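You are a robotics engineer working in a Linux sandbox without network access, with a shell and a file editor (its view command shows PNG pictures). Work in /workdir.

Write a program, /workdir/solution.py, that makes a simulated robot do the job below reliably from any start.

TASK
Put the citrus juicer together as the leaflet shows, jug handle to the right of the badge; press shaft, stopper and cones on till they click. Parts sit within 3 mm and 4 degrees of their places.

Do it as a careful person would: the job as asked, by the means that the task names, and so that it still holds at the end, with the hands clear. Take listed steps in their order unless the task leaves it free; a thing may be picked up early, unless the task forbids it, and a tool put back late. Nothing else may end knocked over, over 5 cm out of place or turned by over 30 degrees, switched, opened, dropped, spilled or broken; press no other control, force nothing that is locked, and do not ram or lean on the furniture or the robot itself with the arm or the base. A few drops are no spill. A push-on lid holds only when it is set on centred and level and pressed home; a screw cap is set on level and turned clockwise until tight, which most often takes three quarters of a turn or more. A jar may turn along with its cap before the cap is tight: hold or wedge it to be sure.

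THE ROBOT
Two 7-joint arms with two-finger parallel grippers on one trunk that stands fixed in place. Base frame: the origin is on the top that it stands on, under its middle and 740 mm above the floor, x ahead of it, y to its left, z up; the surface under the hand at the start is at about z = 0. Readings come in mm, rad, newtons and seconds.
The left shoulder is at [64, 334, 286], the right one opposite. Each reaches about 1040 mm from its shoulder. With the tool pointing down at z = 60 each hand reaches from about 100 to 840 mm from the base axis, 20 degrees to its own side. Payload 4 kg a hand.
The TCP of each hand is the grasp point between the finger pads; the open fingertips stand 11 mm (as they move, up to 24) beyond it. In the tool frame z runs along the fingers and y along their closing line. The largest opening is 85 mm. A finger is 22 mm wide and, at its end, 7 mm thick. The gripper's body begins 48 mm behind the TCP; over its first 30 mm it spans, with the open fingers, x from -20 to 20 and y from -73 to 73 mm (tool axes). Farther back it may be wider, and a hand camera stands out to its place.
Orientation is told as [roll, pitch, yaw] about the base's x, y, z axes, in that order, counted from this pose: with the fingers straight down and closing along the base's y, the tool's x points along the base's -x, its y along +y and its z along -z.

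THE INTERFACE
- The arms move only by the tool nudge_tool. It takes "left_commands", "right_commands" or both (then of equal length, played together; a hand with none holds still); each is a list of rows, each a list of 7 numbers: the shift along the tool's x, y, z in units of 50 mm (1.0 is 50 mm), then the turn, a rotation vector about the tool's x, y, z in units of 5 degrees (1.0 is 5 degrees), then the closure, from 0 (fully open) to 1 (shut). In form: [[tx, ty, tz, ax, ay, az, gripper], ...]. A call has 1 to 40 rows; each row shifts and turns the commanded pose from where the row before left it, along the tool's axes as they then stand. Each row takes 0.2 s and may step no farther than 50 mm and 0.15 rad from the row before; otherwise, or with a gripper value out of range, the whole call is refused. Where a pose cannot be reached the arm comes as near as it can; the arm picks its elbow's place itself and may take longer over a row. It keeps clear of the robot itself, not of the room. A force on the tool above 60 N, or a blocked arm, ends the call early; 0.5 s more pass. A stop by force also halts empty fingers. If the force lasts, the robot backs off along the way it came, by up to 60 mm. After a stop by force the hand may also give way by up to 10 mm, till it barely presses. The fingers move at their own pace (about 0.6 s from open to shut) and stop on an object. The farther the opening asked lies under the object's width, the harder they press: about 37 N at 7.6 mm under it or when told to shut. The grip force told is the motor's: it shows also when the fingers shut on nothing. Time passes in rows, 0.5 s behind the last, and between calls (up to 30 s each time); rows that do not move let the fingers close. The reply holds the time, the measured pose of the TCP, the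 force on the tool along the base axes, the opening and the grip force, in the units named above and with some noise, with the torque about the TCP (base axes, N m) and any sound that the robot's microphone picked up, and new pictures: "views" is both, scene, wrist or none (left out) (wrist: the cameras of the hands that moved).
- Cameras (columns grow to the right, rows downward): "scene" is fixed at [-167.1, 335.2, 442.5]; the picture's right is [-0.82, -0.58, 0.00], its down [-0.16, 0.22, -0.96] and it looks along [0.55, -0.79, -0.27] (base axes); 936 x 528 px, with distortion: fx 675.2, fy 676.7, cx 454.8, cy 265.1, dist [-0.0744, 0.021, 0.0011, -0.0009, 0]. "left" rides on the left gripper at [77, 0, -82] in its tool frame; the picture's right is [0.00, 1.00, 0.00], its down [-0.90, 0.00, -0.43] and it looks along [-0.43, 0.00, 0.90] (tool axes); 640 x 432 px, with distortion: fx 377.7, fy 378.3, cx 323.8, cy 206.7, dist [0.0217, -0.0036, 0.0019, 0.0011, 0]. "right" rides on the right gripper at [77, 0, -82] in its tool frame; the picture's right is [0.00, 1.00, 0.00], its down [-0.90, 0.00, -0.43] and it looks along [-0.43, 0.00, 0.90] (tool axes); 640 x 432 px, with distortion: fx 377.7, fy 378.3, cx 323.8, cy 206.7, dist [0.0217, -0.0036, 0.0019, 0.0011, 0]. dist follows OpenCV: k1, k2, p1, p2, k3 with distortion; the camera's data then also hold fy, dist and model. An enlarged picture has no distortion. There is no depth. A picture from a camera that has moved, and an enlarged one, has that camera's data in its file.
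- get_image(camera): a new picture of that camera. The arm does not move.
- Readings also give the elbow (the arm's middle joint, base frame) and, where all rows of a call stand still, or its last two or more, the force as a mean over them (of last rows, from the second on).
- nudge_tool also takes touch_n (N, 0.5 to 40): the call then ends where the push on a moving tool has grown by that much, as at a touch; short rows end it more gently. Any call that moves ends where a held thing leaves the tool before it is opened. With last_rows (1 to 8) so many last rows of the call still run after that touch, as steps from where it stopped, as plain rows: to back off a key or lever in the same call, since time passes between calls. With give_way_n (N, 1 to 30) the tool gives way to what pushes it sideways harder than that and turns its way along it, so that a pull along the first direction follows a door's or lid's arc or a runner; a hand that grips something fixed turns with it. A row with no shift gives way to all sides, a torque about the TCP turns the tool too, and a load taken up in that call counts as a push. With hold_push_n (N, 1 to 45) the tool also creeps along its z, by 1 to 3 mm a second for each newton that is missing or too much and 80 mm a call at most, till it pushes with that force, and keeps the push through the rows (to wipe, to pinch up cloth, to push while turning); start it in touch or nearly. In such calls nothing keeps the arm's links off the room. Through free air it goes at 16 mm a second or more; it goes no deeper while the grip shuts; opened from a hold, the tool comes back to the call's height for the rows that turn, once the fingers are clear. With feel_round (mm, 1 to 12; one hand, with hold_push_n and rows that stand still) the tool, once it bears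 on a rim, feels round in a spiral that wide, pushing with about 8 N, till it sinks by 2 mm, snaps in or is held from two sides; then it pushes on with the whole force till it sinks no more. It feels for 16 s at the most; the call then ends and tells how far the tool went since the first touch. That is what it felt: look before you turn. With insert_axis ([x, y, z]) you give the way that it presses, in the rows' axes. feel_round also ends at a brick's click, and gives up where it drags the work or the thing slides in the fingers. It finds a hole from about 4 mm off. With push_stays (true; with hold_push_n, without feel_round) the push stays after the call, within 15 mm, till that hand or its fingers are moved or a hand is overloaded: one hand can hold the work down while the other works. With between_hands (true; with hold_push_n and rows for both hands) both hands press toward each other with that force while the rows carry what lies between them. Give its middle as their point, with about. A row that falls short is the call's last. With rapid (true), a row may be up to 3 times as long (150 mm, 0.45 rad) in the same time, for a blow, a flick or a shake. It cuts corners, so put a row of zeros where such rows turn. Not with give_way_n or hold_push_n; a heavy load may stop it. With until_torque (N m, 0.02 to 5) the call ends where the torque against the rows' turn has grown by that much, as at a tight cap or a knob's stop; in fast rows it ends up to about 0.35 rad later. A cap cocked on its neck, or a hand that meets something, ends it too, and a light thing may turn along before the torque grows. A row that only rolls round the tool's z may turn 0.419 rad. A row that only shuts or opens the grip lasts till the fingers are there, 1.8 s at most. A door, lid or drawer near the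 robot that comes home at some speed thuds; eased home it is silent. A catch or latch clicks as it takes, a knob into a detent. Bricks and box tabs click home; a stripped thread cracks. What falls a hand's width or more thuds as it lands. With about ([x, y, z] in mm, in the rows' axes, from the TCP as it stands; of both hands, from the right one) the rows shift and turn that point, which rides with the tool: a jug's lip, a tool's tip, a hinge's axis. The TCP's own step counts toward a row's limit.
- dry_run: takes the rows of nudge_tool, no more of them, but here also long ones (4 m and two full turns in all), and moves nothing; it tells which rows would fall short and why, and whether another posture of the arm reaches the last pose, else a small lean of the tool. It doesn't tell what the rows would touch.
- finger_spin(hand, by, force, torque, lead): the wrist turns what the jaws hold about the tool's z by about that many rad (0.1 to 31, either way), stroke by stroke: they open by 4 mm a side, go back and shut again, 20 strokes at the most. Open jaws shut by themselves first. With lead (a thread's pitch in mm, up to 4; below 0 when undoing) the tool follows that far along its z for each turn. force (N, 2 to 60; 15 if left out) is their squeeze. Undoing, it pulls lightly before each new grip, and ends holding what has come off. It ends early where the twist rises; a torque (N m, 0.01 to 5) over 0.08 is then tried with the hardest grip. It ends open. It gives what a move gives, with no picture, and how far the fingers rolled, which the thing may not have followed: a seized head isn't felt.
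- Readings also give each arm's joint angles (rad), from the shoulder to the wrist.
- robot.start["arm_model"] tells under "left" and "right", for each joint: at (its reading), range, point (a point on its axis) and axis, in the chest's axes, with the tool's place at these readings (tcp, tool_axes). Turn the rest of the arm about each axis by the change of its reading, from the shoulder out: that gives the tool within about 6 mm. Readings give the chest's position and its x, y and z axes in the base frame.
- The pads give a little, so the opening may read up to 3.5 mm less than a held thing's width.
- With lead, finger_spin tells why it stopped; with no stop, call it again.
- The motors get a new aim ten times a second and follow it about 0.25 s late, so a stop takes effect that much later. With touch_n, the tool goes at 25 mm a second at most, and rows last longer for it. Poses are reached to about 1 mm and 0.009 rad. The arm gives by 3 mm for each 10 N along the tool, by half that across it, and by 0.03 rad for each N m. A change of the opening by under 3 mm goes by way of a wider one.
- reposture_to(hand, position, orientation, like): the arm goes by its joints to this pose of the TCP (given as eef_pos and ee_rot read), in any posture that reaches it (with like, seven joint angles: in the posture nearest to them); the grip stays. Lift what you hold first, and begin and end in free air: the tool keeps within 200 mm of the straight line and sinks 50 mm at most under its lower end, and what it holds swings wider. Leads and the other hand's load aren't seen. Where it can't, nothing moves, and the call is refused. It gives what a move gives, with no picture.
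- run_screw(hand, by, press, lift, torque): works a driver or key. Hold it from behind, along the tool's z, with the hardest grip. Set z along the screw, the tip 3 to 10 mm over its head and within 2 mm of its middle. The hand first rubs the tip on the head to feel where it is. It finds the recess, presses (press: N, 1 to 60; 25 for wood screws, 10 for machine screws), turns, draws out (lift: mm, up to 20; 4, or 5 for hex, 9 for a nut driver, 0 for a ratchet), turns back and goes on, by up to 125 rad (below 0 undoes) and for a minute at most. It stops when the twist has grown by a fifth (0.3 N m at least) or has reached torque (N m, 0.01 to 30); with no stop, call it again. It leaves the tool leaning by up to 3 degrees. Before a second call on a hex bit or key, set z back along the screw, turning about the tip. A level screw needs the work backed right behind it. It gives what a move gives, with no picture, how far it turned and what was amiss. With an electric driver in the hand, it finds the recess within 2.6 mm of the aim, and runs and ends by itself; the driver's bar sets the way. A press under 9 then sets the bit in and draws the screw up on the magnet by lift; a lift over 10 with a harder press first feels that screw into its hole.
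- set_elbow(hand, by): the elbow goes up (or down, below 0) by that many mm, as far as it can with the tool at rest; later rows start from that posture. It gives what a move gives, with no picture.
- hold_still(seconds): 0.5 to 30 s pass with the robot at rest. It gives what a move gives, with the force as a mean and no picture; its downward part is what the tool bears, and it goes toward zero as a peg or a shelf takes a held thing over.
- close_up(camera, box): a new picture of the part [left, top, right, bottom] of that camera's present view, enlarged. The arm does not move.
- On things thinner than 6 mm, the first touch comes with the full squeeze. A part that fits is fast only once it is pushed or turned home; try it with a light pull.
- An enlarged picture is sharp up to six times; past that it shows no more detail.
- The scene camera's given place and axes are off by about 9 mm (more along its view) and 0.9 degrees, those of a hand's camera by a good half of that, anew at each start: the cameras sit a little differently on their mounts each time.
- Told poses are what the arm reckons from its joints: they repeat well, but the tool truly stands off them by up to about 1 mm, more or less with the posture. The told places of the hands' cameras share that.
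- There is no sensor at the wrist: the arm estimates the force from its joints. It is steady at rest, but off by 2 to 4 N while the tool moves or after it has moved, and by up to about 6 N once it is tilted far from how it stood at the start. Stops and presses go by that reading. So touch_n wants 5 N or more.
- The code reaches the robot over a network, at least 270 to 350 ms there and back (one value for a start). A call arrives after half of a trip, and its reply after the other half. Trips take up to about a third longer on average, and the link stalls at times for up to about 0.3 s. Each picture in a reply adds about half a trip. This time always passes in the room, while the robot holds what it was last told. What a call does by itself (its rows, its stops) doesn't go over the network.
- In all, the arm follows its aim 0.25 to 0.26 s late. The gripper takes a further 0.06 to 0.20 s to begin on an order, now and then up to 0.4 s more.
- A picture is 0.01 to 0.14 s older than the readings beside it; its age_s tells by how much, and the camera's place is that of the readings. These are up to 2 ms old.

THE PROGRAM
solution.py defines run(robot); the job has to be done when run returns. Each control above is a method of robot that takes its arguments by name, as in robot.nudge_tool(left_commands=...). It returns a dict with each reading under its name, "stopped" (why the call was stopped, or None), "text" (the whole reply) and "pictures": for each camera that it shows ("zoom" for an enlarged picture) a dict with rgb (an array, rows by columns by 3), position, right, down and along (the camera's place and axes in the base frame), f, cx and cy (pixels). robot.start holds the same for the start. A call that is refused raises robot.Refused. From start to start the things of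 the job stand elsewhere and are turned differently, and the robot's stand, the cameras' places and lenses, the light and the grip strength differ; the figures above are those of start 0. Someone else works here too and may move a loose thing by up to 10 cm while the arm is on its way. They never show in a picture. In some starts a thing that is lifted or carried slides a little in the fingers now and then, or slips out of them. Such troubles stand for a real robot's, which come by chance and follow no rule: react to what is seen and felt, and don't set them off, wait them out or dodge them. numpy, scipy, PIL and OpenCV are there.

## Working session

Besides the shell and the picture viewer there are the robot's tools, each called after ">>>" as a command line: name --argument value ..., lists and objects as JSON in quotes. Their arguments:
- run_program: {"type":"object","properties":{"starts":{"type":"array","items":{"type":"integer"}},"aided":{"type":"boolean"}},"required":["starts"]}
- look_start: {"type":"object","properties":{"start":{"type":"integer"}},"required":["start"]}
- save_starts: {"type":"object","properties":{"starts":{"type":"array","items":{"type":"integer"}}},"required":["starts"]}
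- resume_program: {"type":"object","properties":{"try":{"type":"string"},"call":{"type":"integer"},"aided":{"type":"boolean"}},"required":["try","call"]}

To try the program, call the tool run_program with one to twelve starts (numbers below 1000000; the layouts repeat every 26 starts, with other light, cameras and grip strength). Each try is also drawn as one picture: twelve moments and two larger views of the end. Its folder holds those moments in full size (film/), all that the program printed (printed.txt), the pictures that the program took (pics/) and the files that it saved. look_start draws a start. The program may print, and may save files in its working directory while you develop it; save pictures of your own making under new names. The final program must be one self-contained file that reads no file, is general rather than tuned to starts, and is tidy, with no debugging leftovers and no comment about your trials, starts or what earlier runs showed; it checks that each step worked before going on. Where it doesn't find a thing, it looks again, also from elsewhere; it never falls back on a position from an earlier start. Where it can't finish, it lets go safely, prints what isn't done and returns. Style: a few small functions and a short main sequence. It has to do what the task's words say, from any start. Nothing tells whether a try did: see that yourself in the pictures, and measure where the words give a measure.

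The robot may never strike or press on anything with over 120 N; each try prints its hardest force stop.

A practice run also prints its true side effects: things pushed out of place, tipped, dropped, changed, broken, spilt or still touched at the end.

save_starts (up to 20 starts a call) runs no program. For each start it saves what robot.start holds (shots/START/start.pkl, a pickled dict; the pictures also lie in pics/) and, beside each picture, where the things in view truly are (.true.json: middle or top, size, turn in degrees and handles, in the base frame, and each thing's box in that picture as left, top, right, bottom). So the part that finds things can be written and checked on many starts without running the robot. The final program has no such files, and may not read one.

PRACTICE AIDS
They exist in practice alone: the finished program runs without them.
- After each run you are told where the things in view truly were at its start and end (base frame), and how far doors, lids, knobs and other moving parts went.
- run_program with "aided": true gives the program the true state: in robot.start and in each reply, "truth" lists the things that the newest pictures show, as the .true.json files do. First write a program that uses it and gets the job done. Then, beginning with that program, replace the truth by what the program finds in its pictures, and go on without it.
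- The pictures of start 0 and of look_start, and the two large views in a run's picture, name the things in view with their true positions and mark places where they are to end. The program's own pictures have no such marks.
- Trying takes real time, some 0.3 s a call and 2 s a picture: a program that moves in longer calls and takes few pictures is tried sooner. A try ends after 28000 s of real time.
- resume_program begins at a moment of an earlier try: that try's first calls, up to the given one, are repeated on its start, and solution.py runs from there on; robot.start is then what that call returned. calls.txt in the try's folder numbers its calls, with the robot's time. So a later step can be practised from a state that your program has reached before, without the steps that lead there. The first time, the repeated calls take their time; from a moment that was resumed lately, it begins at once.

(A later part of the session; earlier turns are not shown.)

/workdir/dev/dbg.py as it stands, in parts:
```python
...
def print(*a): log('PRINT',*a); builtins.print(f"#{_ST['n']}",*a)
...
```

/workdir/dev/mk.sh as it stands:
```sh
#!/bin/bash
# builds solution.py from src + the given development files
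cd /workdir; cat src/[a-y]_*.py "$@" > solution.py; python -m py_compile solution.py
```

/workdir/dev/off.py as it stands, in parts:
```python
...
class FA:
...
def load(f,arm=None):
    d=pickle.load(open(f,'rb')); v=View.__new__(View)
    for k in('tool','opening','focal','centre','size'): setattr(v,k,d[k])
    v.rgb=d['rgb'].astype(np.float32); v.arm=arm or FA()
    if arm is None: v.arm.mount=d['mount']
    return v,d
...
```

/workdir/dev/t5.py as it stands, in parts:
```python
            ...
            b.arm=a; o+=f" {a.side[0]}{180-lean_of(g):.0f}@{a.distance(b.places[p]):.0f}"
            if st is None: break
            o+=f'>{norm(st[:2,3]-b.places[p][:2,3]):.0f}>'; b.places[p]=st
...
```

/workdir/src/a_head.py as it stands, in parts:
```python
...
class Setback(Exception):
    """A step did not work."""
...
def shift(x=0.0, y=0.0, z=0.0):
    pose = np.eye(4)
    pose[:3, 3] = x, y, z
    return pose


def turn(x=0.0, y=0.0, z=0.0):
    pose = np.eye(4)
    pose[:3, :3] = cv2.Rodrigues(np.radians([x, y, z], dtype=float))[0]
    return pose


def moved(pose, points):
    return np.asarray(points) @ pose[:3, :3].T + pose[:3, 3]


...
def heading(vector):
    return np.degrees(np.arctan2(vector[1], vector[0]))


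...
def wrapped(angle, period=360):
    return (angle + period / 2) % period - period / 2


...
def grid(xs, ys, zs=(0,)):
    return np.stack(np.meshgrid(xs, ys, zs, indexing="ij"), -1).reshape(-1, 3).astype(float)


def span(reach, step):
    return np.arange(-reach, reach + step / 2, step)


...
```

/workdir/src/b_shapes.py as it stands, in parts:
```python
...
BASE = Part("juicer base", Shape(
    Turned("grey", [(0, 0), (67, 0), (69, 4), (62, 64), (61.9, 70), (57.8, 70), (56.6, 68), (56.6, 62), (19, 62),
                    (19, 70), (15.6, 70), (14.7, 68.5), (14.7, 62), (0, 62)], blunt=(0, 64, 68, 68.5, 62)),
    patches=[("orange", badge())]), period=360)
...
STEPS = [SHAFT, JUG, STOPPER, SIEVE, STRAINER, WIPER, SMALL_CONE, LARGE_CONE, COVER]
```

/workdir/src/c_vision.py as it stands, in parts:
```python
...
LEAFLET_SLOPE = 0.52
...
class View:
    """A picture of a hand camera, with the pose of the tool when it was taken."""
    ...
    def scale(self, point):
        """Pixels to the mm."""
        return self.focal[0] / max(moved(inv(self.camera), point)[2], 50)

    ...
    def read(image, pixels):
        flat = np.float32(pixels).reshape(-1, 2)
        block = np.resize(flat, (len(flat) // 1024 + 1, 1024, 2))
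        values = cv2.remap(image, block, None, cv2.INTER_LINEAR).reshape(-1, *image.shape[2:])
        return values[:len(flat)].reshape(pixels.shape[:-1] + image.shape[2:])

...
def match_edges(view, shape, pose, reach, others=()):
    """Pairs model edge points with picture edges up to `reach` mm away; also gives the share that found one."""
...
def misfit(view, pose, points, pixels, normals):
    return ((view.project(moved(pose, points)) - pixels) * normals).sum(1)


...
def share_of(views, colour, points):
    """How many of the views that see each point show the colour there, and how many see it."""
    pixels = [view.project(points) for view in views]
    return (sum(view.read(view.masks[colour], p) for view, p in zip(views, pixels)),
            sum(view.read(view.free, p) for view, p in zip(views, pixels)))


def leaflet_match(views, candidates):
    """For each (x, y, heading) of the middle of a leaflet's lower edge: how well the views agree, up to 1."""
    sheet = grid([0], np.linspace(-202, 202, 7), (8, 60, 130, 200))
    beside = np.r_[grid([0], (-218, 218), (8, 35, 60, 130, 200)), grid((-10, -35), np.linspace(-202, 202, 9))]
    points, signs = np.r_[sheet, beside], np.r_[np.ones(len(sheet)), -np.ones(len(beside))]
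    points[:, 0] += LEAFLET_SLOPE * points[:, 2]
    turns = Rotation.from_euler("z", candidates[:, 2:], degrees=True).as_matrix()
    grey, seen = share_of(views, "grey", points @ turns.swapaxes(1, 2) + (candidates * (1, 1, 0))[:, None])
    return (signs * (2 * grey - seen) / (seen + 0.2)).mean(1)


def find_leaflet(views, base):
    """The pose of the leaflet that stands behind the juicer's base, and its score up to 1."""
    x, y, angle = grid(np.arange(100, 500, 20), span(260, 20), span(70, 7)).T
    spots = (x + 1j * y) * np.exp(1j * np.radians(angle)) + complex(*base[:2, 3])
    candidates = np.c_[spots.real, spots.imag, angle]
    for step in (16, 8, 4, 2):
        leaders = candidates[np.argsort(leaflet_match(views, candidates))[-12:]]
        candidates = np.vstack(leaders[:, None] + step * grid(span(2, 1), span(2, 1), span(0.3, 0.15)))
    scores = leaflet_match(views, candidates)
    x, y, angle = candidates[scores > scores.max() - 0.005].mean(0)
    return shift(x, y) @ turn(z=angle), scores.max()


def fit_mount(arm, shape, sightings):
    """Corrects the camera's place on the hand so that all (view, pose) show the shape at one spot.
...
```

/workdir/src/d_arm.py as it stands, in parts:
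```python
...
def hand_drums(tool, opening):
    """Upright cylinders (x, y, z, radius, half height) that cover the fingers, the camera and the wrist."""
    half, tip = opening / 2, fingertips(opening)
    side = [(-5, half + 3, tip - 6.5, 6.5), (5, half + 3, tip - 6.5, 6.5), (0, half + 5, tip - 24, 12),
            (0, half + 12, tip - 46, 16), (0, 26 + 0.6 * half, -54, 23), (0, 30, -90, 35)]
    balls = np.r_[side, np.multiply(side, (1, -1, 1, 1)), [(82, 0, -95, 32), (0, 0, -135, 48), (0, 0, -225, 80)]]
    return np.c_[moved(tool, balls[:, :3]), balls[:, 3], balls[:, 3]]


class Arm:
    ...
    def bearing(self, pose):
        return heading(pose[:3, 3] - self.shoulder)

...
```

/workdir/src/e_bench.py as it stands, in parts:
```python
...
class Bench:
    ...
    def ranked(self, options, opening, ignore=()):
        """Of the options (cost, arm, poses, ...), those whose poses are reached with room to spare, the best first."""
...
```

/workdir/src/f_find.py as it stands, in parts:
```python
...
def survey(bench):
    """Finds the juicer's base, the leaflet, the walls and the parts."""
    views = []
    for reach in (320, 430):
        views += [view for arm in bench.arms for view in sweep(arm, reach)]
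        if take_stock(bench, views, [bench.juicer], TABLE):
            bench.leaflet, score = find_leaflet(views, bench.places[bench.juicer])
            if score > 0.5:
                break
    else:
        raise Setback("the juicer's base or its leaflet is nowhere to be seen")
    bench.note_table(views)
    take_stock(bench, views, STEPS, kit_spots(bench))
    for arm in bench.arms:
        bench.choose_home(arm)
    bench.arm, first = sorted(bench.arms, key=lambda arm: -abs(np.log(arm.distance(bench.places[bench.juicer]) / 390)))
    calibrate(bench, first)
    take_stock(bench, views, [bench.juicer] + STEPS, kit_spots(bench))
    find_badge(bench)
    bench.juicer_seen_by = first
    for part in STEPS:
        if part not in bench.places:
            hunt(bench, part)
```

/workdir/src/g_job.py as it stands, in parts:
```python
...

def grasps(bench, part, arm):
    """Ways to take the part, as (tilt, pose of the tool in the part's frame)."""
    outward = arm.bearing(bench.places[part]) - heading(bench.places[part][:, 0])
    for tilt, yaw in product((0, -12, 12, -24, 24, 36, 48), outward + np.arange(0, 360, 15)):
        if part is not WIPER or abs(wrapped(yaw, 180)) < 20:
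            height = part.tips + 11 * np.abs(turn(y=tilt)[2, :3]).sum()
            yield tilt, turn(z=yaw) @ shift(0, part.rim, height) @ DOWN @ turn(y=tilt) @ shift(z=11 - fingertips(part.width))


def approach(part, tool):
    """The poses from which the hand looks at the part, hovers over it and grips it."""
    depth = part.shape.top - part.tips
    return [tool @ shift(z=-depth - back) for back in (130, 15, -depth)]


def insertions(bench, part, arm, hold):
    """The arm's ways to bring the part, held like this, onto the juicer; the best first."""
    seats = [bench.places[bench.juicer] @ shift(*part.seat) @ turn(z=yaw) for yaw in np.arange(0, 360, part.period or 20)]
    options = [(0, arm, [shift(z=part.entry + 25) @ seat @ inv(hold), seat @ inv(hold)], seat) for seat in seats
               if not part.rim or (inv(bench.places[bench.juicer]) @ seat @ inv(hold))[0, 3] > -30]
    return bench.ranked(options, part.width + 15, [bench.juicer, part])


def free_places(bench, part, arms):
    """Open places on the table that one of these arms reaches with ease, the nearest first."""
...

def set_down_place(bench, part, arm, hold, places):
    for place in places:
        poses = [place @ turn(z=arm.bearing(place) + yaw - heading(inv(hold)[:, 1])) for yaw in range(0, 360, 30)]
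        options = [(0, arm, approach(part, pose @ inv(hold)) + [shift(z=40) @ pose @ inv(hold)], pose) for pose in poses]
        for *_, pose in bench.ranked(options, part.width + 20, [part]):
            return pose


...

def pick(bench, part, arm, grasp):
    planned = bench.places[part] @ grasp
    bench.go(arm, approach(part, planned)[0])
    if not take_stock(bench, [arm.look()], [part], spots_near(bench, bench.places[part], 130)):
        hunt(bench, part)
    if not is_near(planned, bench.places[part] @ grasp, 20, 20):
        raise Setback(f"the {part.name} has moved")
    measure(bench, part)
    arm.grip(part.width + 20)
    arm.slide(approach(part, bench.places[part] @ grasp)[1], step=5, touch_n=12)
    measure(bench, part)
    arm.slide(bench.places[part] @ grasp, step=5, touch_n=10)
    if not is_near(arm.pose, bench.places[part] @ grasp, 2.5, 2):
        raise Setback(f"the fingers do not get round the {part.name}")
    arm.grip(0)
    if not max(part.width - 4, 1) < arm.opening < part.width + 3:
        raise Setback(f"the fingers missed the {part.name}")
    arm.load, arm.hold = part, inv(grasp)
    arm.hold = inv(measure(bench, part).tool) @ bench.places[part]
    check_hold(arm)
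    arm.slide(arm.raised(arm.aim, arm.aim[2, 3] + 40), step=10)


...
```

View /workdir/dev/v.png

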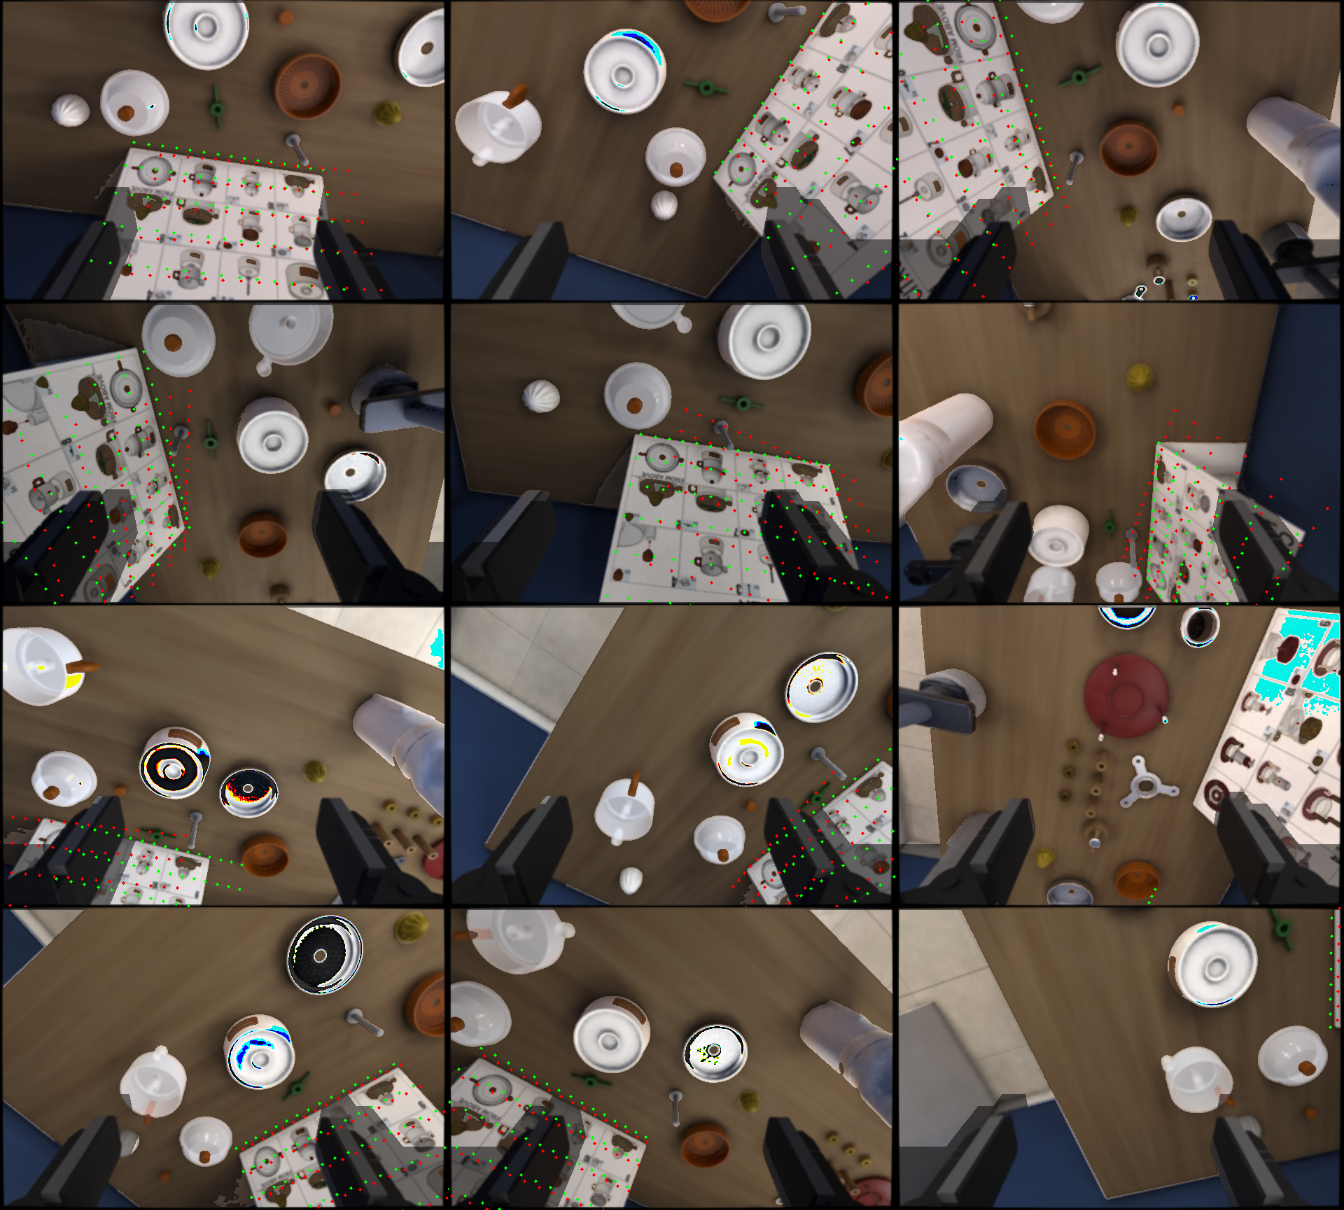

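```bash
cd /workdir && python - <<'EOF'
s=open('src/c_vision.py').read()
a=s.index('    sheet = grid([0], np.linspace(-202'); b=s.index('def find_leaflet')
s=s[:a]+'''    sheet = grid([0], span(200, 25), (10, 35, 110))
    beside = np.r_[grid([0], (-245, -220, 220, 245), (10, 25, 40, 55)), grid((-10, -30), span(200, 25))]
    turns, scores = Rotation.from_euler("z", candidates[:, 2:], degrees=True).as_matrix().swapaxes(1, 2), []
    for colour, points in (("grey", sheet), ("wood", beside)):
        points[:, 0] += LEAFLET_SLOPE * points[:, 2]
        right, seen = share_of(views, colour, points @ turns + (candidates * (1, 1, 0))[:, None])
        scores.append((right + 0.15) / (seen + 0.2))
    return np.hstack(scores).mean(1)


'''+s[b:]
open('src/c_vision.py','w').write(s)
s=open('src/g_job.py').read()
s=s.replace("abs(wrapped(yaw, 180)) < 20","abs(wrapped(yaw, 180)) < 33")
open('src/g_job.py','w').write(s)
EOF
cat >> dev/t5.py <<'EOF'
EOF
sed -i 's/            if st is None: break/            if st is None: break\n            if len(sys.argv)>1:\n                for A in b.arms:\n                    rs=[(min(b.clearance(A.drums(A.posture(P),p.width+20),b.obstacles(A,[p])) if A.posture(P) is not None else -99 for P in approach(p,b.places[p]@G)),len(insertions(b,p,A,inv(G)))) for t,G in grasps(b,p,A) if t==0]; print("   ",p.name,A.side,[(round(x),n) for x,n in rs][::2])/' dev/t5.py; python dev/t5.py v | grep -v "\[\((-99, [0-9]*)\(, \)\?\)*\]"
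```

```text
start0/ True 0.87 [12.52  5.92] -1.2 -610 190 -570 [67, -72] 2.4 0.7 3.0 [(9, -12), (11,), (9, 4), (14,), (7,), (13,), (9, -12), (11,), None, (12,)]
      r0@341 | r0@588 | r24@851>241> r0@617 | r0@230 | r0@386 | r0@500 | r12@224>79> r0@302 | r12@784>152> r0@632 | r12@693>56> r0@637 | 2.7
start11 True 0.91 [ 1.72 -0.39] -1.2 -590 200 -540 [66, -46] 2.2 0.7 3.2 [(4, -3), (12,), (10, 11), (3,), (9,), (10,), (4, -2), (11,), (5,), (4,)]
      r0@515 | r0@350 | r0@405 | r0@369 | r0@542 | r0@440 | r0@617 | r0@528 | r0@251 | 1.7
start14 True 0.85 [5.52 6.83] -0.3 -610 180 -590 [69, -67] 2.2 0.7 3.2 [(14, -4), (7,), (8, -6), (9,), (2,), (10,), (12, 1), (4,), (15,), (14,)]
      r0@402 | r0@372 | r12@201>202> r0@316 | r0@285 | r0@299 | r0@380 | r0@367 | r0@602 | r0@496 | 1.9
start17 True 0.82 [-5.25  3.1 ] -0.1 -590 200 -570 [67, -5] 2.3 0.7 3.3 [(11, 88), (13,), (11, 1), (16,), (12,), (6,), (12, -12), (2,), (13,), (11,)]
    pulp wiper left [(-3, 2), (-16, 2), (-19, 2), (-10, 2), (-20, 2)]
    pulp wiper right [(-99, 2), (-19, 2), (-7, 2), (-19, 2)]
      r0@490 | l0@494 |the spout stopper is out of reach | r0@509 | r0@666 | r12@478>68> r0@539 | l0@351 | r0@318 | r0@347 | 1.9
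start2/ True 0.91 [-2.14 -1.31] -0.7 -590 190 -550 [-36, -65] 2.4 0.7 2.9 [(1, 1), (9,), (8, -1), (4,), (1,), (6,), (2, -1), (6,), (0,), (2,)]
    juice jug right [(-99, 0), (113, 0), (113, 0), (111, 0), (107, 0), (109, 0), (105, 0), (82, 0), (72, 0), (72, 0), (68, 0), (66, 0)]
    juice jug left [(-99, 1), (-1, 1), (-1, 1), (-1, 1), (-1, 1), (-1, 0), (-1, 1), (-1, 1), (-1, 1), (-1, 1), (-1, 1), (-1, 1)]
    juice jug left [(-99, 1), (-1, 1), (-1, 1), (-1, 1), (-1, 1), (-1, 0), (-1, 1), (-1, 1), (-1, 1), (-1, 1), (-1, 1), (-1, 1)]
      r0@312 | l24@796>446> l12@519>0> l12@519>0> | r0@457 | r0@280 | r0@566 | r0@406 | r0@427 | r0@573 | r0@441 | 3.9
start3/ True 0.89 [-2.58  3.68] 0.0 -590 200 -550 [68, 1] 2.3 0.7 2.9 [(7, 1), (3,), (8, 1), (4,), (5,), (5,), (6, 0), (7,), (6,), (6,)]
    small reamer cone left [(-99, 17), (-12, 16), (-12, 17), (-34, 16), (-40, 17), (-12, 16), (-14, 17), (-12, 16), (-12, 17), (-12, 16), (-12, 17), (-12, 16)]
      l0@294 | l0@465 | r0@674 | l0@186 | l0@337 | l0@363 | l12@486>89> l0@405 | r0@420 | r0@375 | 2.3
start5/ True 0.85 [  1.01 -88.99] -1.2 -600 180 -560 [70, -90] 2.2 0.7 2.3 [(5, 0), (7,), (9, -2), (3,), (2,), (8,), (1, -1), (7,), (8,), (8,)]
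      r0@451 | r0@633 | r0@566 | r0@301 | r0@417 | r0@559 | r24@168>125> r0@293 | r36@864>231> r0@637 | r0@674 | 1.9
start7/ True 0.85 [-6.16  4.56] -1.0 -580 180 -540 [-38, -69] 2.5 0.7 3.3 [(7, 2), None, (8, -4), (4,), (17,), (8,), (8, 1), (16,), (10,), (7,)]
    juice jug right [(-99, 0), (52, 0), (51, 0), (58, 0), (71, 0), (69, 0), (63, 0), (52, 0), (51, 0), (57, 0), (57, 0), (57, 0)]
    juice jug left [(-99, 1), (-50, 1), (-50, 1), (-50, 1), (-50, 1), (-50, 1), (-50, 1), (-50, 1), (-50, 1), (-50, 1), (-50, 1), (-50, 0)]
    juice jug left [(-99, 1), (-50, 1), (-50, 1), (-50, 1), (-50, 1), (-50, 1), (-50, 1), (-50, 1), (-50, 1), (-50, 1), (-50, 1), (-50, 0)]
    spout stopper right [(-99, 0), (123, 0), (123, 0), (123, 0), (115, 0), (115, 0), (99, 0), (69, 0), (70, 0), (79, 0), (85, 0), (116, 0)]
    small reamer cone left [(-99, 16), (-19, 17), (-19, 16), (-19, 17), (-19, 16), (-19, 17), (-28, 16), (-43, 17), (-19, 16), (-19, 17), (-19, 16), (-19, 17)]
    small reamer cone left [(-99, 17), (-24, 16), (-24, 17), (-24, 16), (-24, 17), (-24, 16), (-40, 17), (-43, 16), (-24, 17), (-24, 16), (-24, 17), (-24, 16)]
    small reamer cone left [(-99, 17), (-24, 16), (-24, 17), (-24, 16), (-24, 17), (-24, 16), (-40, 17), (-43, 16), (-24, 17), (-24, 16), (-24, 17), (-24, 16)]
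      r0@292 | l24@778>526> l24@539>0> l24@539>0> | r0@404>373> l0@548 | l0@473 | l0@261 | l0@590 | l12@547>12> l12@548>0> l12@548>0> | r0@572 | r0@437 | 6.6
start8/ True 0.90 [-2.04  0.57] -0.3 -600 200 -640 [65, -70] 2.2 0.7 2.8 [(2, 5), (2,), (7, 6), (1,), (3,), (6,), (3, 0), (4,), (8,), (2,)]
    dust cover right [(-99, 16), (1, 17), (1, 16), (1, 17), (1, 16), (1, 17), (-24, 16), (-33, 17), (-20, 16), (1, 17), (1, 16), (1, 17)]
      r12@167>177> r0@305 | r12@196>101> r0@291 | r0@483 | r0@231 | r0@359 | r0@430 | r0@506 | r0@578 | r12@646>139> r0@521 | 2.6
start9/ True 0.89 [ 0.32 -4.42] 0.3 -600 190 -590 [-33, -68] 2.4 0.7 3.2 [(2, -1), (1,), (10, -1), (3,), (4,), (3,), (3, 0), (3,), (6,), (6,)]
    drive shaft right [(-99, 16), (-12, 17), (-12, 16), (-19, 17), (-32, 16), (-12, 17), (-12, 16), (-12, 17), (-12, 16), (-12, 17), (-12, 16), (-12, 17)]
      r12@578>67> r0@525 | r0@288 | r0@433 | r0@244 | r0@418 | r0@402 | r0@501 | r0@537 | r0@415 | 2.6
```

```bash
cd /workdir && ls runs/011_start1/film; python - <<'EOF'
import cv2,glob,numpy as np
fs=sorted(glob.glob('/workdir/runs/011_start1/film/*'))
ims=[cv2.imread(fs[i]) for i in (1,2,4,5,6,9)]
print(ims[0].shape)
cv2.imwrite('/workdir/dev/v.png',cv2.resize(np.hstack([im[:340,x:x+200] for im,x in zip(ims,(350,490,490,320,450,370))]),None,fx=1.5,fy=1.5))
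EOF
```

```text
00_0s.png
01_19s.png
02_45s.png
03_69s.png
04_110s.png
05_131s.png
06_165s.png
07_196s.png
08_243s.png
09_285s.png
10_355s.png
11_400s.png
(400, 640, 3)
```

View /workdir/dev/v.png

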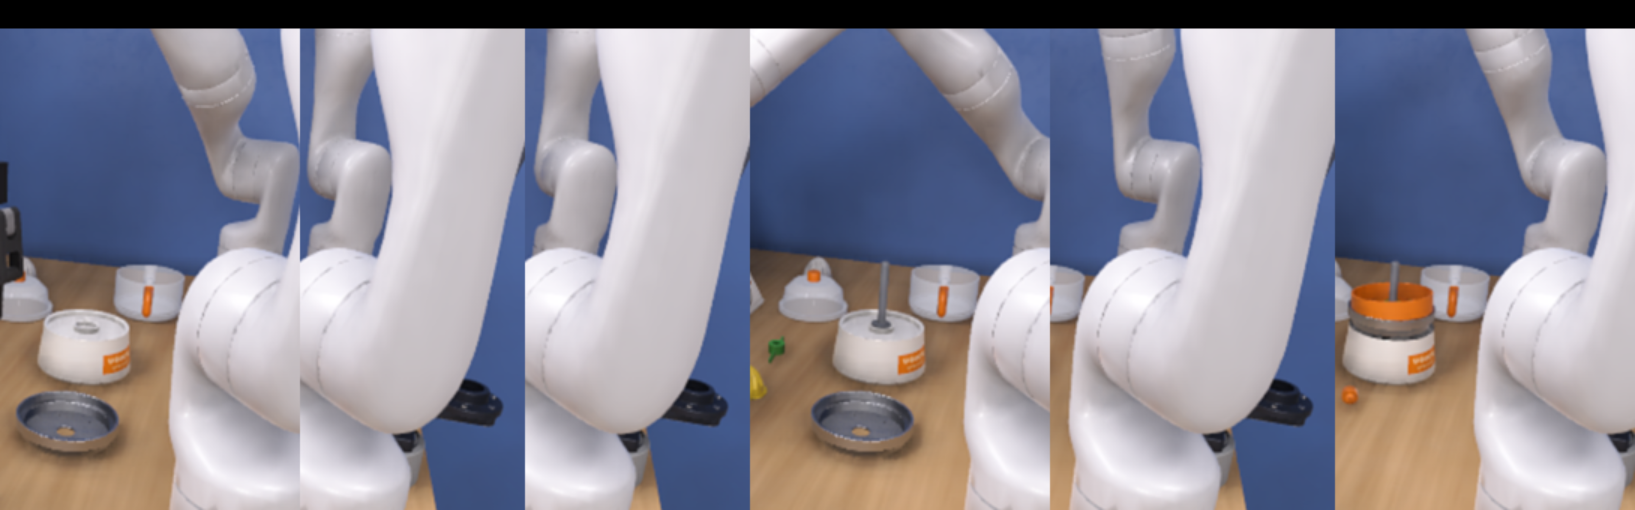

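```bash
cd /workdir && python - <<'EOF'
import cv2,glob,numpy as np
fs=sorted(glob.glob('/workdir/runs/011_start1/film/*'))
ims=[cv2.imread(fs[i]) for i in (1,2,3,4,6,9)]
cv2.imwrite('/workdir/dev/v.png',cv2.resize(np.uint8(255*(np.hstack([im[20:230,x:x+150] for im,x in zip(ims,(240,320,380,320,280,240))])/255)**.6),None,fx=2,fy=2,interpolation=cv2.INTER_CUBIC))
EOF
```

```text
(no output)
```

View /workdir/dev/v.png

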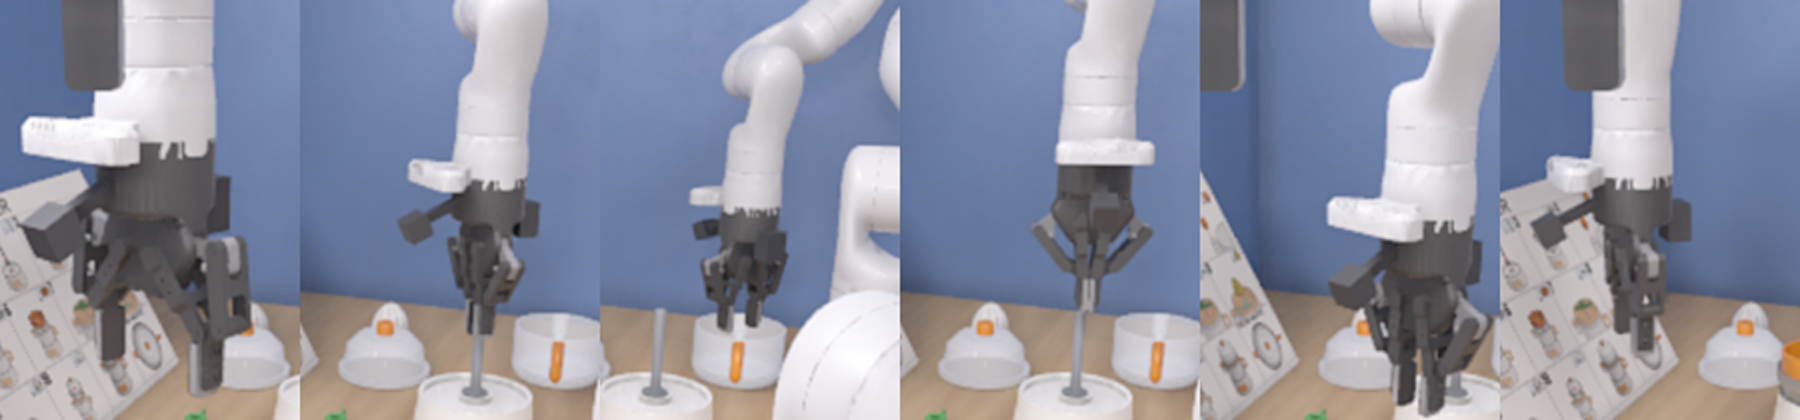

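```bash
cd /workdir && python - <<'EOF'
s=open('src/d_arm.py').read()
a=s.index("            (0, half + 12, tip - 46"); b=s.index("    return np.c_[moved(tool")
s=s[:a]+'''            (0, half + 12, tip - 46, 16), (0, 35 + 0.4 * half, -58, 23), (55, 28, -148, 22)]
    middle = [(82, 0, -94, 23), (-35, 0, -100, 22), (0, 0, -105, 40), (0, 0, -170, 40), (0, 0, -240, 50)]
    balls = np.r_[side, np.multiply(side, (1, -1, 1, 1)), middle]
'''+s[b:]
open('src/d_arm.py','w').write(s)
s=open('src/g_job.py').read()
s=s.replace("def grasps(bench, part, arm):","def grasps(part, place, arm, tilts):").replace("arm.bearing(bench.places[part]) - heading(bench.places[part][:, 0])","arm.bearing(place) - heading(place[:, 0])").replace("product((0, -12, 12, -24, 24, 36, 48), outward","product(tilts, outward")
a=s.index("def set_down_place"); b=s.index("def pick(")
s=s[:a]+'''def set_down_poses(bench, part, arm, hold, arms):
    """Where the arm can stand the part, held like this, on the table for one of these arms."""
    for place in free_places(bench, part, arms):
        poses = [place @ turn(z=arm.bearing(place) + yaw - heading(inv(hold)[:, 1])) for yaw in range(0, 360, 30)]
        options = [(0, arm, approach(part, pose @ inv(hold)) + [shift(z=40) @ pose @ inv(hold)], pose) for pose in poses]
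        yield from (pose for *_, pose in bench.ranked(options, part.width + 20, [part])[:1])


def pickups(bench, part, place, tilts):
    """The (arm, grasp) by which the part can be taken from the place, the best first."""
    options = [(abs(tilt), arm, approach(part, place @ grasp), grasp)
               for arm in bench.arms for tilt, grasp in grasps(part, place, arm, tilts)]
    return [(arm, grasp) for _, arm, _, grasp in bench.ranked(options, part.width + 20, [part])]


def direct_way(bench, part, place):
    """The (arm, grasp) that takes the part from the place straight onto the juicer, or None."""
    return next(((arm, grasp) for arm, grasp in pickups(bench, part, place, [0]) if insertions(bench, part, arm, inv(grasp))), None)


def plan(bench, part):
    """The arm and the grasp for the part; and a place on the table, if it has to be taken anew from there."""
    if way := direct_way(bench, part, bench.places[part]):
        return *way, None
    fitters = [arm for arm in bench.arms
               if any(insertions(bench, part, arm, inv(grasp)) for _, grasp in grasps(part, shift(), arm, [0]))]
    for arm, grasp in pickups(bench, part, bench.places[part], (0, -12, 12, -24, 24, -36, 36, 48)):
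        for stopover in set_down_poses(bench, part, arm, inv(grasp), fitters):
            if direct_way(bench, part, stopover):
                return arm, grasp, stopover
    raise Setback(f"the {part.name} is out of reach")


'''+s[b:]
open('src/g_job.py','w').write(s)
s=open('src/f_find.py').read()
s=s.replace("if score > 0.5:\n                break","if score > 0.76:\n                break")
open('src/f_find.py','w').write(s)
EOF
python dev/t5.py | cut -c1-150 | grep -v ^start; dev/mk.sh dev/dbg.py
```

```text
      r0@341 | r0@588 | r24@851>241> r0@617 | r0@230 | r0@386 | r0@500 | r12@224>79> r0@302 | r12@784>152> r0@632 | r12@693>56> r0@637 | 1.0
      r0@515 | r0@350 | r0@405 | r0@369 | r0@542 | r0@440 | r0@617 | r0@528 | r0@251 | 0.4
      r0@402 | r0@372 | r12@201>202> r0@316 | r0@285 | r0@299 | r0@380 | r0@367 | r0@602 | r0@496 | 0.6
      r0@490 | l0@494 |the spout stopper is out of reach | r0@509 | r0@666 | r0@478 | l0@351 | r0@318 | r0@347 | 0.6
      r0@312 |the juice jug is out of reach | r0@457 | r0@280 | r0@566 | r0@406 | r0@427 | r0@573 | r0@441 | 8.5
      l0@294 | l0@465 | r0@674 | l0@186 | l0@337 | l0@363 | l0@486 | r0@420 | r0@375 | 0.3
      r0@451 | r0@633 | r0@566 | r0@301 | r0@417 | r12@559>47> r0@525 | r24@168>125> r0@293 | r36@864>231> r0@637 | r0@674 | 0.8
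      r0@292 |the juice jug is out of reach | r0@404>373> l0@548 | l0@473 | l0@261 | l0@590 | l0@547 | r0@572 | r0@437 | 5.2
      r12@167>177> r0@305 | r12@196>101> r0@291 | r0@483 | r0@231 | r0@359 |the pulp wiper is out of reach | r0@506 | r0@578 | r0@646 | 0.8
      r0@578 | r0@288 | r0@433 | r0@244 | r0@418 | r0@402 | r0@501 | r0@537 | r0@415 | 0.4
```

>>> run_program --starts '[11,1]' --aided true

```text
start 11: the program ran to its end; ended at 98 s after 37 calls; force stops 0; side effects: none; picture: runs/012_start11/film.png
truly, at the start (base frame, mm): juicer base middle [309.0, -164.0, 35.0], turned -89.0 degrees; juice jug middle [322.0, -566.0, 35.0], turned -7.0 degrees; fine juice sieve middle [181.0, 12.0, 14.0], turned 52.0 degrees; pulp strainer middle [442.0, 56.0, 17.0], turned -108.0 degrees; pulp wiper middle [488.0, -214.0, 8.0], turned 107.0 degrees; dust cover middle [305.0, -391.0, 37.0], turned 151.0 degrees; drive shaft middle [330.0, 115.0, 52.0], turned 8.0 degrees; spout stopper middle [463.0, -385.0, 11.0], turned 68.0 degrees; small reamer cone middle [406.0, 195.0, 20.0], turned 41.0 degrees; large reamer cone middle [560.0, -489.0, 27.0], turned 9.0 degrees; juicer leaflet middle [630.0, -175.0, 133.0], turned -90.0 degrees; press spindle middle [325.0, 335.0, 31.0], turned -90.0 degrees; spindle holder middle [325.0, 335.0, 15.0], turned -90.0 degrees; wooden leg middle [300.0, 420.0, 30.0], turned -90.0 degrees
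truly, at the end (base frame, mm): juicer base middle [309.0, -164.0, 35.0], turned -89.0 degrees; juice jug middle [322.0, -566.0, 35.0], turned -7.0 degrees; fine juice sieve middle [181.0, 12.0, 14.0], turned 52.0 degrees; pulp strainer middle [442.0, 56.0, 17.0], turned -108.0 degrees; pulp wiper middle [488.0, -214.0, 8.0], turned 107.0 degrees; dust cover middle [305.0, -391.0, 37.0], turned 151.0 degrees; drive shaft middle [330.0, 115.0, 52.0], turned 8.0 degrees; spout stopper middle [463.0, -385.0, 11.0], turned 68.0 degrees; small reamer cone middle [406.0, 195.0, 20.0], turned 41.0 degrees; large reamer cone middle [560.0, -489.0, 27.0], turned 9.0 degrees; wooden leg middle [300.0, 540.0, 30.0], turned -90.0 degrees; wooden leg middle [300.0, 480.0, 30.0], turned -90.0 degrees; pasta press base middle [320.0, 670.0, 48.0], turned -90.0 degrees; thumb nut middle [235.0, 480.0, 7.0], turned -90.0 degrees
#37 CRASH Setback("the camera's pictures do not agree")
#37 BAD ['shaft 286.6 0 0', 'jug 401.3 82 0']

start 1: the program ran to its end; ended at 108 s after 37 calls; force stops 0; side effects: none; picture: runs/012_start1/film.png
truly, at the start (base frame, mm): juicer base middle [273.0, -177.0, 35.0], turned -115.0 degrees; juice jug middle [217.0, -454.0, 35.0], turned 96.0 degrees; fine juice sieve middle [250.0, 20.0, 14.0], turned 144.0 degrees; pulp strainer middle [457.0, 195.0, 17.0], turned -139.0 degrees; pulp wiper middle [434.0, -170.0, 8.0], turned -83.0 degrees; dust cover middle [438.0, -377.0, 37.0], turned -106.0 degrees; drive shaft middle [305.0, 211.0, 52.0], turned 130.0 degrees; spout stopper middle [461.0, 79.0, 11.0], turned 13.0 degrees; small reamer cone middle [423.0, -30.0, 20.0], turned -81.0 degrees; large reamer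 cone middle [479.0, -534.0, 27.0], turned -24.0 degrees; juicer leaflet middle [629.0, -160.0, 133.0], turned -90.0 degrees; press spindle middle [325.0, 335.0, 31.0], turned -90.0 degrees; spindle holder middle [325.0, 335.0, 15.0], turned -90.0 degrees
truly, at the end (base frame, mm): juicer base middle [273.0, -177.0, 35.0], turned -115.0 degrees; juice jug middle [217.0, -454.0, 35.0], turned 96.0 degrees; fine juice sieve middle [250.0, 20.0, 14.0], turned 144.0 degrees; pulp strainer middle [457.0, 195.0, 17.0], turned -139.0 degrees; pulp wiper middle [434.0, -170.0, 8.0], turned -83.0 degrees; dust cover middle [438.0, -377.0, 37.0], turned -106.0 degrees; drive shaft middle [305.0, 211.0, 52.0], turned 130.0 degrees; spout stopper middle [461.0, 79.0, 11.0], turned 13.0 degrees; small reamer cone middle [423.0, -30.0, 20.0], turned -81.0 degrees; large reamer cone middle [479.0, -534.0, 27.0], turned -24.0 degrees; juicer leaflet middle [629.0, -160.0, 133.0], turned -90.0 degrees
#37 CRASH Setback("the camera's pictures do not agree")
#37 BAD ['shaft 394.2 0 0', 'jug 283.9 -149 0']
```

```bash
cd /workdir; sed -n '/> calibrate/,/fit_mount/p' runs/012_start1/log.txt | cut -c1-220; grep fit_mount runs/012_start11/log.txt
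```

```text
 > calibrate left
  #21 t64 rep r [287.4, -555.9, 429.9] [  0.   -0.2 134.9] F [1.6, -1.4, -1.1] w 85.2 0.1  ['POSTURE [-0.78, 0.02, -0.0, 1.45, -0.0, 1.68, -0.0] [-0.419, 0.01, 0.375, 1.456, -0.005, 1.677, 0.009]']
  #22 t79 rep l [269.7, -177.6, 119.8] [ -0.1   0.2 -27.4] F [-0.8, 0.1, 0.9] w 85.2 0.1  
  fit v23 juicer base [ 271.9 -179.7   -0.5] [  -0.2    0.2 -108.3] d [-0.3 -0.2 -0.5] [-0.2 -0.   0. ] sup 0.78 e 0.73 T ([273.0, -177.0, 35.0], -115.0, 0, [0.0, 70.0]) (0.1s)
  #24 t83 rep l [255.1, -109.6, 240.1] [-0.3  0.1 12.6] F [-0.1, -2.4, -2.4] w 85.2 0.0  
  fit v25 juicer base [ 274.5 -178.     2.5] [   0.2    0.4 -108.3] d [-1.1  0.2  2.5] [-0.1  0.3  0. ] sup 0.79 e 0.84 T ([273.0, -177.0, 35.0], -115.0, 0, [0.0, 70.0]) (0.1s)
  #26 t88 rep l [294.2, -185.2, 120.0] [ 0.1 -0.2 72.3] F [-0.3, -0.7, -0.7] w 85.2 0.0  
  fit v27 juicer base [ 270.5 -177.9    0.8] [  -0.3    0.1 -108.3] d [ 0.1 -0.5  0.8] [-0.3 -0.2  0. ] sup 0.72 e 0.72 T ([273.0, -177.0, 35.0], -115.0, 0, [0.0, 70.0]) (0.1s)
  #28 t91 rep l [293.1, -103.2, 240.5] [  0.1   0.  112.6] F [0.3, -0.7, -1.5] w 85.2 0.2  
  fit v29 juicer base [ 273.  -176.2    1.8] [   0.6    0.1 -108.3] d [-0.8 -0.2  1.8] [0.2 0.5 0. ] sup 0.76 e 0.77 T ([273.0, -177.0, 35.0], -115.0, 0, [0.0, 70.0]) (0.1s)
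  #30 t95 rep l [258.6, -199.9, 120.2] [  0.    0.2 152.5] F [-0.5, 0.5, -1.5] w 85.2 0.1  
  fit v31 juicer base [ 274.4 -179.8    1.1] [   0.    -0.4 -108.3] d [0.6 0.7 1.1] [ 0.3 -0.2  0. ] sup 0.74 e 0.73 T ([273.0, -177.0, 35.0], -115.0, 0, [0.0, 70.0]) (0.1s)
  #32 t100 rep l [232.8, -119.1, 239.7] [   0.     0.  -147.6] F [0.2, -0.5, -1.4] w 85.2 0.0  
  fit v33 juicer base [ 272.4 -179.6    0.1] [   0.7   -0.4 -108.3] d [0.5 0.6 0.1] [0.6 0.3 0. ] sup 0.77 e 0.80 T ([273.0, -177.0, 35.0], -115.0, 0, [0.0, 70.0]) (0.1s)
  #34 t104 rep l [269.9, -177.9, 120.1] [  -0.1    0.1 -107.6] F [0.2, -0.3, 0.9] w 85.2 0.0  
  fit v35 juicer base [ 269.5 -178.4    0.8] [   0.3    0.1 -108.3] d [-0.7  0.3  0.8] [0.1 0.3 0. ] sup 0.76 e 0.73 T ([273.0, -177.0, 35.0], -115.0, 0, [0.0, 70.0]) (0.1s)
  fit_mount left juicer base 7 views res 3.14 [ 1.5  3.3 -0.8] [1.13, -0.29, 0.1] (0.4s)
  fit_mount right juicer base 7 views res 2.09 [ 3.6  1.  -0.9] [0.05, -0.24, -0.4] (0.2s)
```

```bash
cd /workdir && cat >> dev/off.py <<'EOF'
def vload(run,n,arm=None):
    d=pickle.load(open(f'{run}/v{n:03d}.pkl','rb')); v=View.__new__(View); v.n=n; v.T=d['T']
    for k in('tool','opening','focal','centre','size'): setattr(v,k,d[k])
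    v.rgb=cv2.imread(f'{run}/v{n:03d}.png')[...,::-1].astype(np.float32); v.arm=arm or FA()
    if arm is None: v.arm.mount=d['mount']
    return v
def fits(run):
    f=open(f'{run}/fits.pkl','rb'); out=[]
    while True:
        try: out.append(pickle.load(f))
        except EOFError: return out
PARTS={p.name:p for p in [BASE]+STEPS}
EOF
cat > dev/t7.py <<'EOF'
exec(open('dev/off.py').read())
run='runs/012_start1'; a=FA()
S=[(vload(run,f[0],a),f[4]) for f in fits(run)[:7]]
_ls=least_squares
def least_squares(*a,**k):
    r=_ls(*a,**k); print(r.x,r.cost,r.nfev,r.message); return r
for v,p in S:
    pr=match_edges(v,BASE.shape.core,p,.8); print(len(pr[0]),np.abs(misfit(v,p,*pr[:3])).mean(),v.scale(p[:3,3]))
print(fit_mount(a,BASE.shape.core,S))
EOF
python dev/t7.py
```

```text
273 0.7149537857879311 2.0808748867672633
289 0.7377714495002079 2.2165320574562255
251 0.6718880932874778 2.0863183317967438
204 1.134144305812846 3.2339241618069656
253 0.7154924842535213 2.129409356490269
282 0.7492213407225242 2.2384818579196186
270 0.6889284583181025 2.0821566027920353
[ 2.02  1.77  1.08  0.74 -0.44  0.41 -0.22  1.01 -0.13] 92.29191503587826 8 `ftol` termination condition is satisfied.
[ 1.46  3.28 -0.74  1.12 -0.27  0.09  0.88  0.42  0.94] 2794.411715022134 58 `ftol` termination condition is satisfied.
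3.1465824813295136
```

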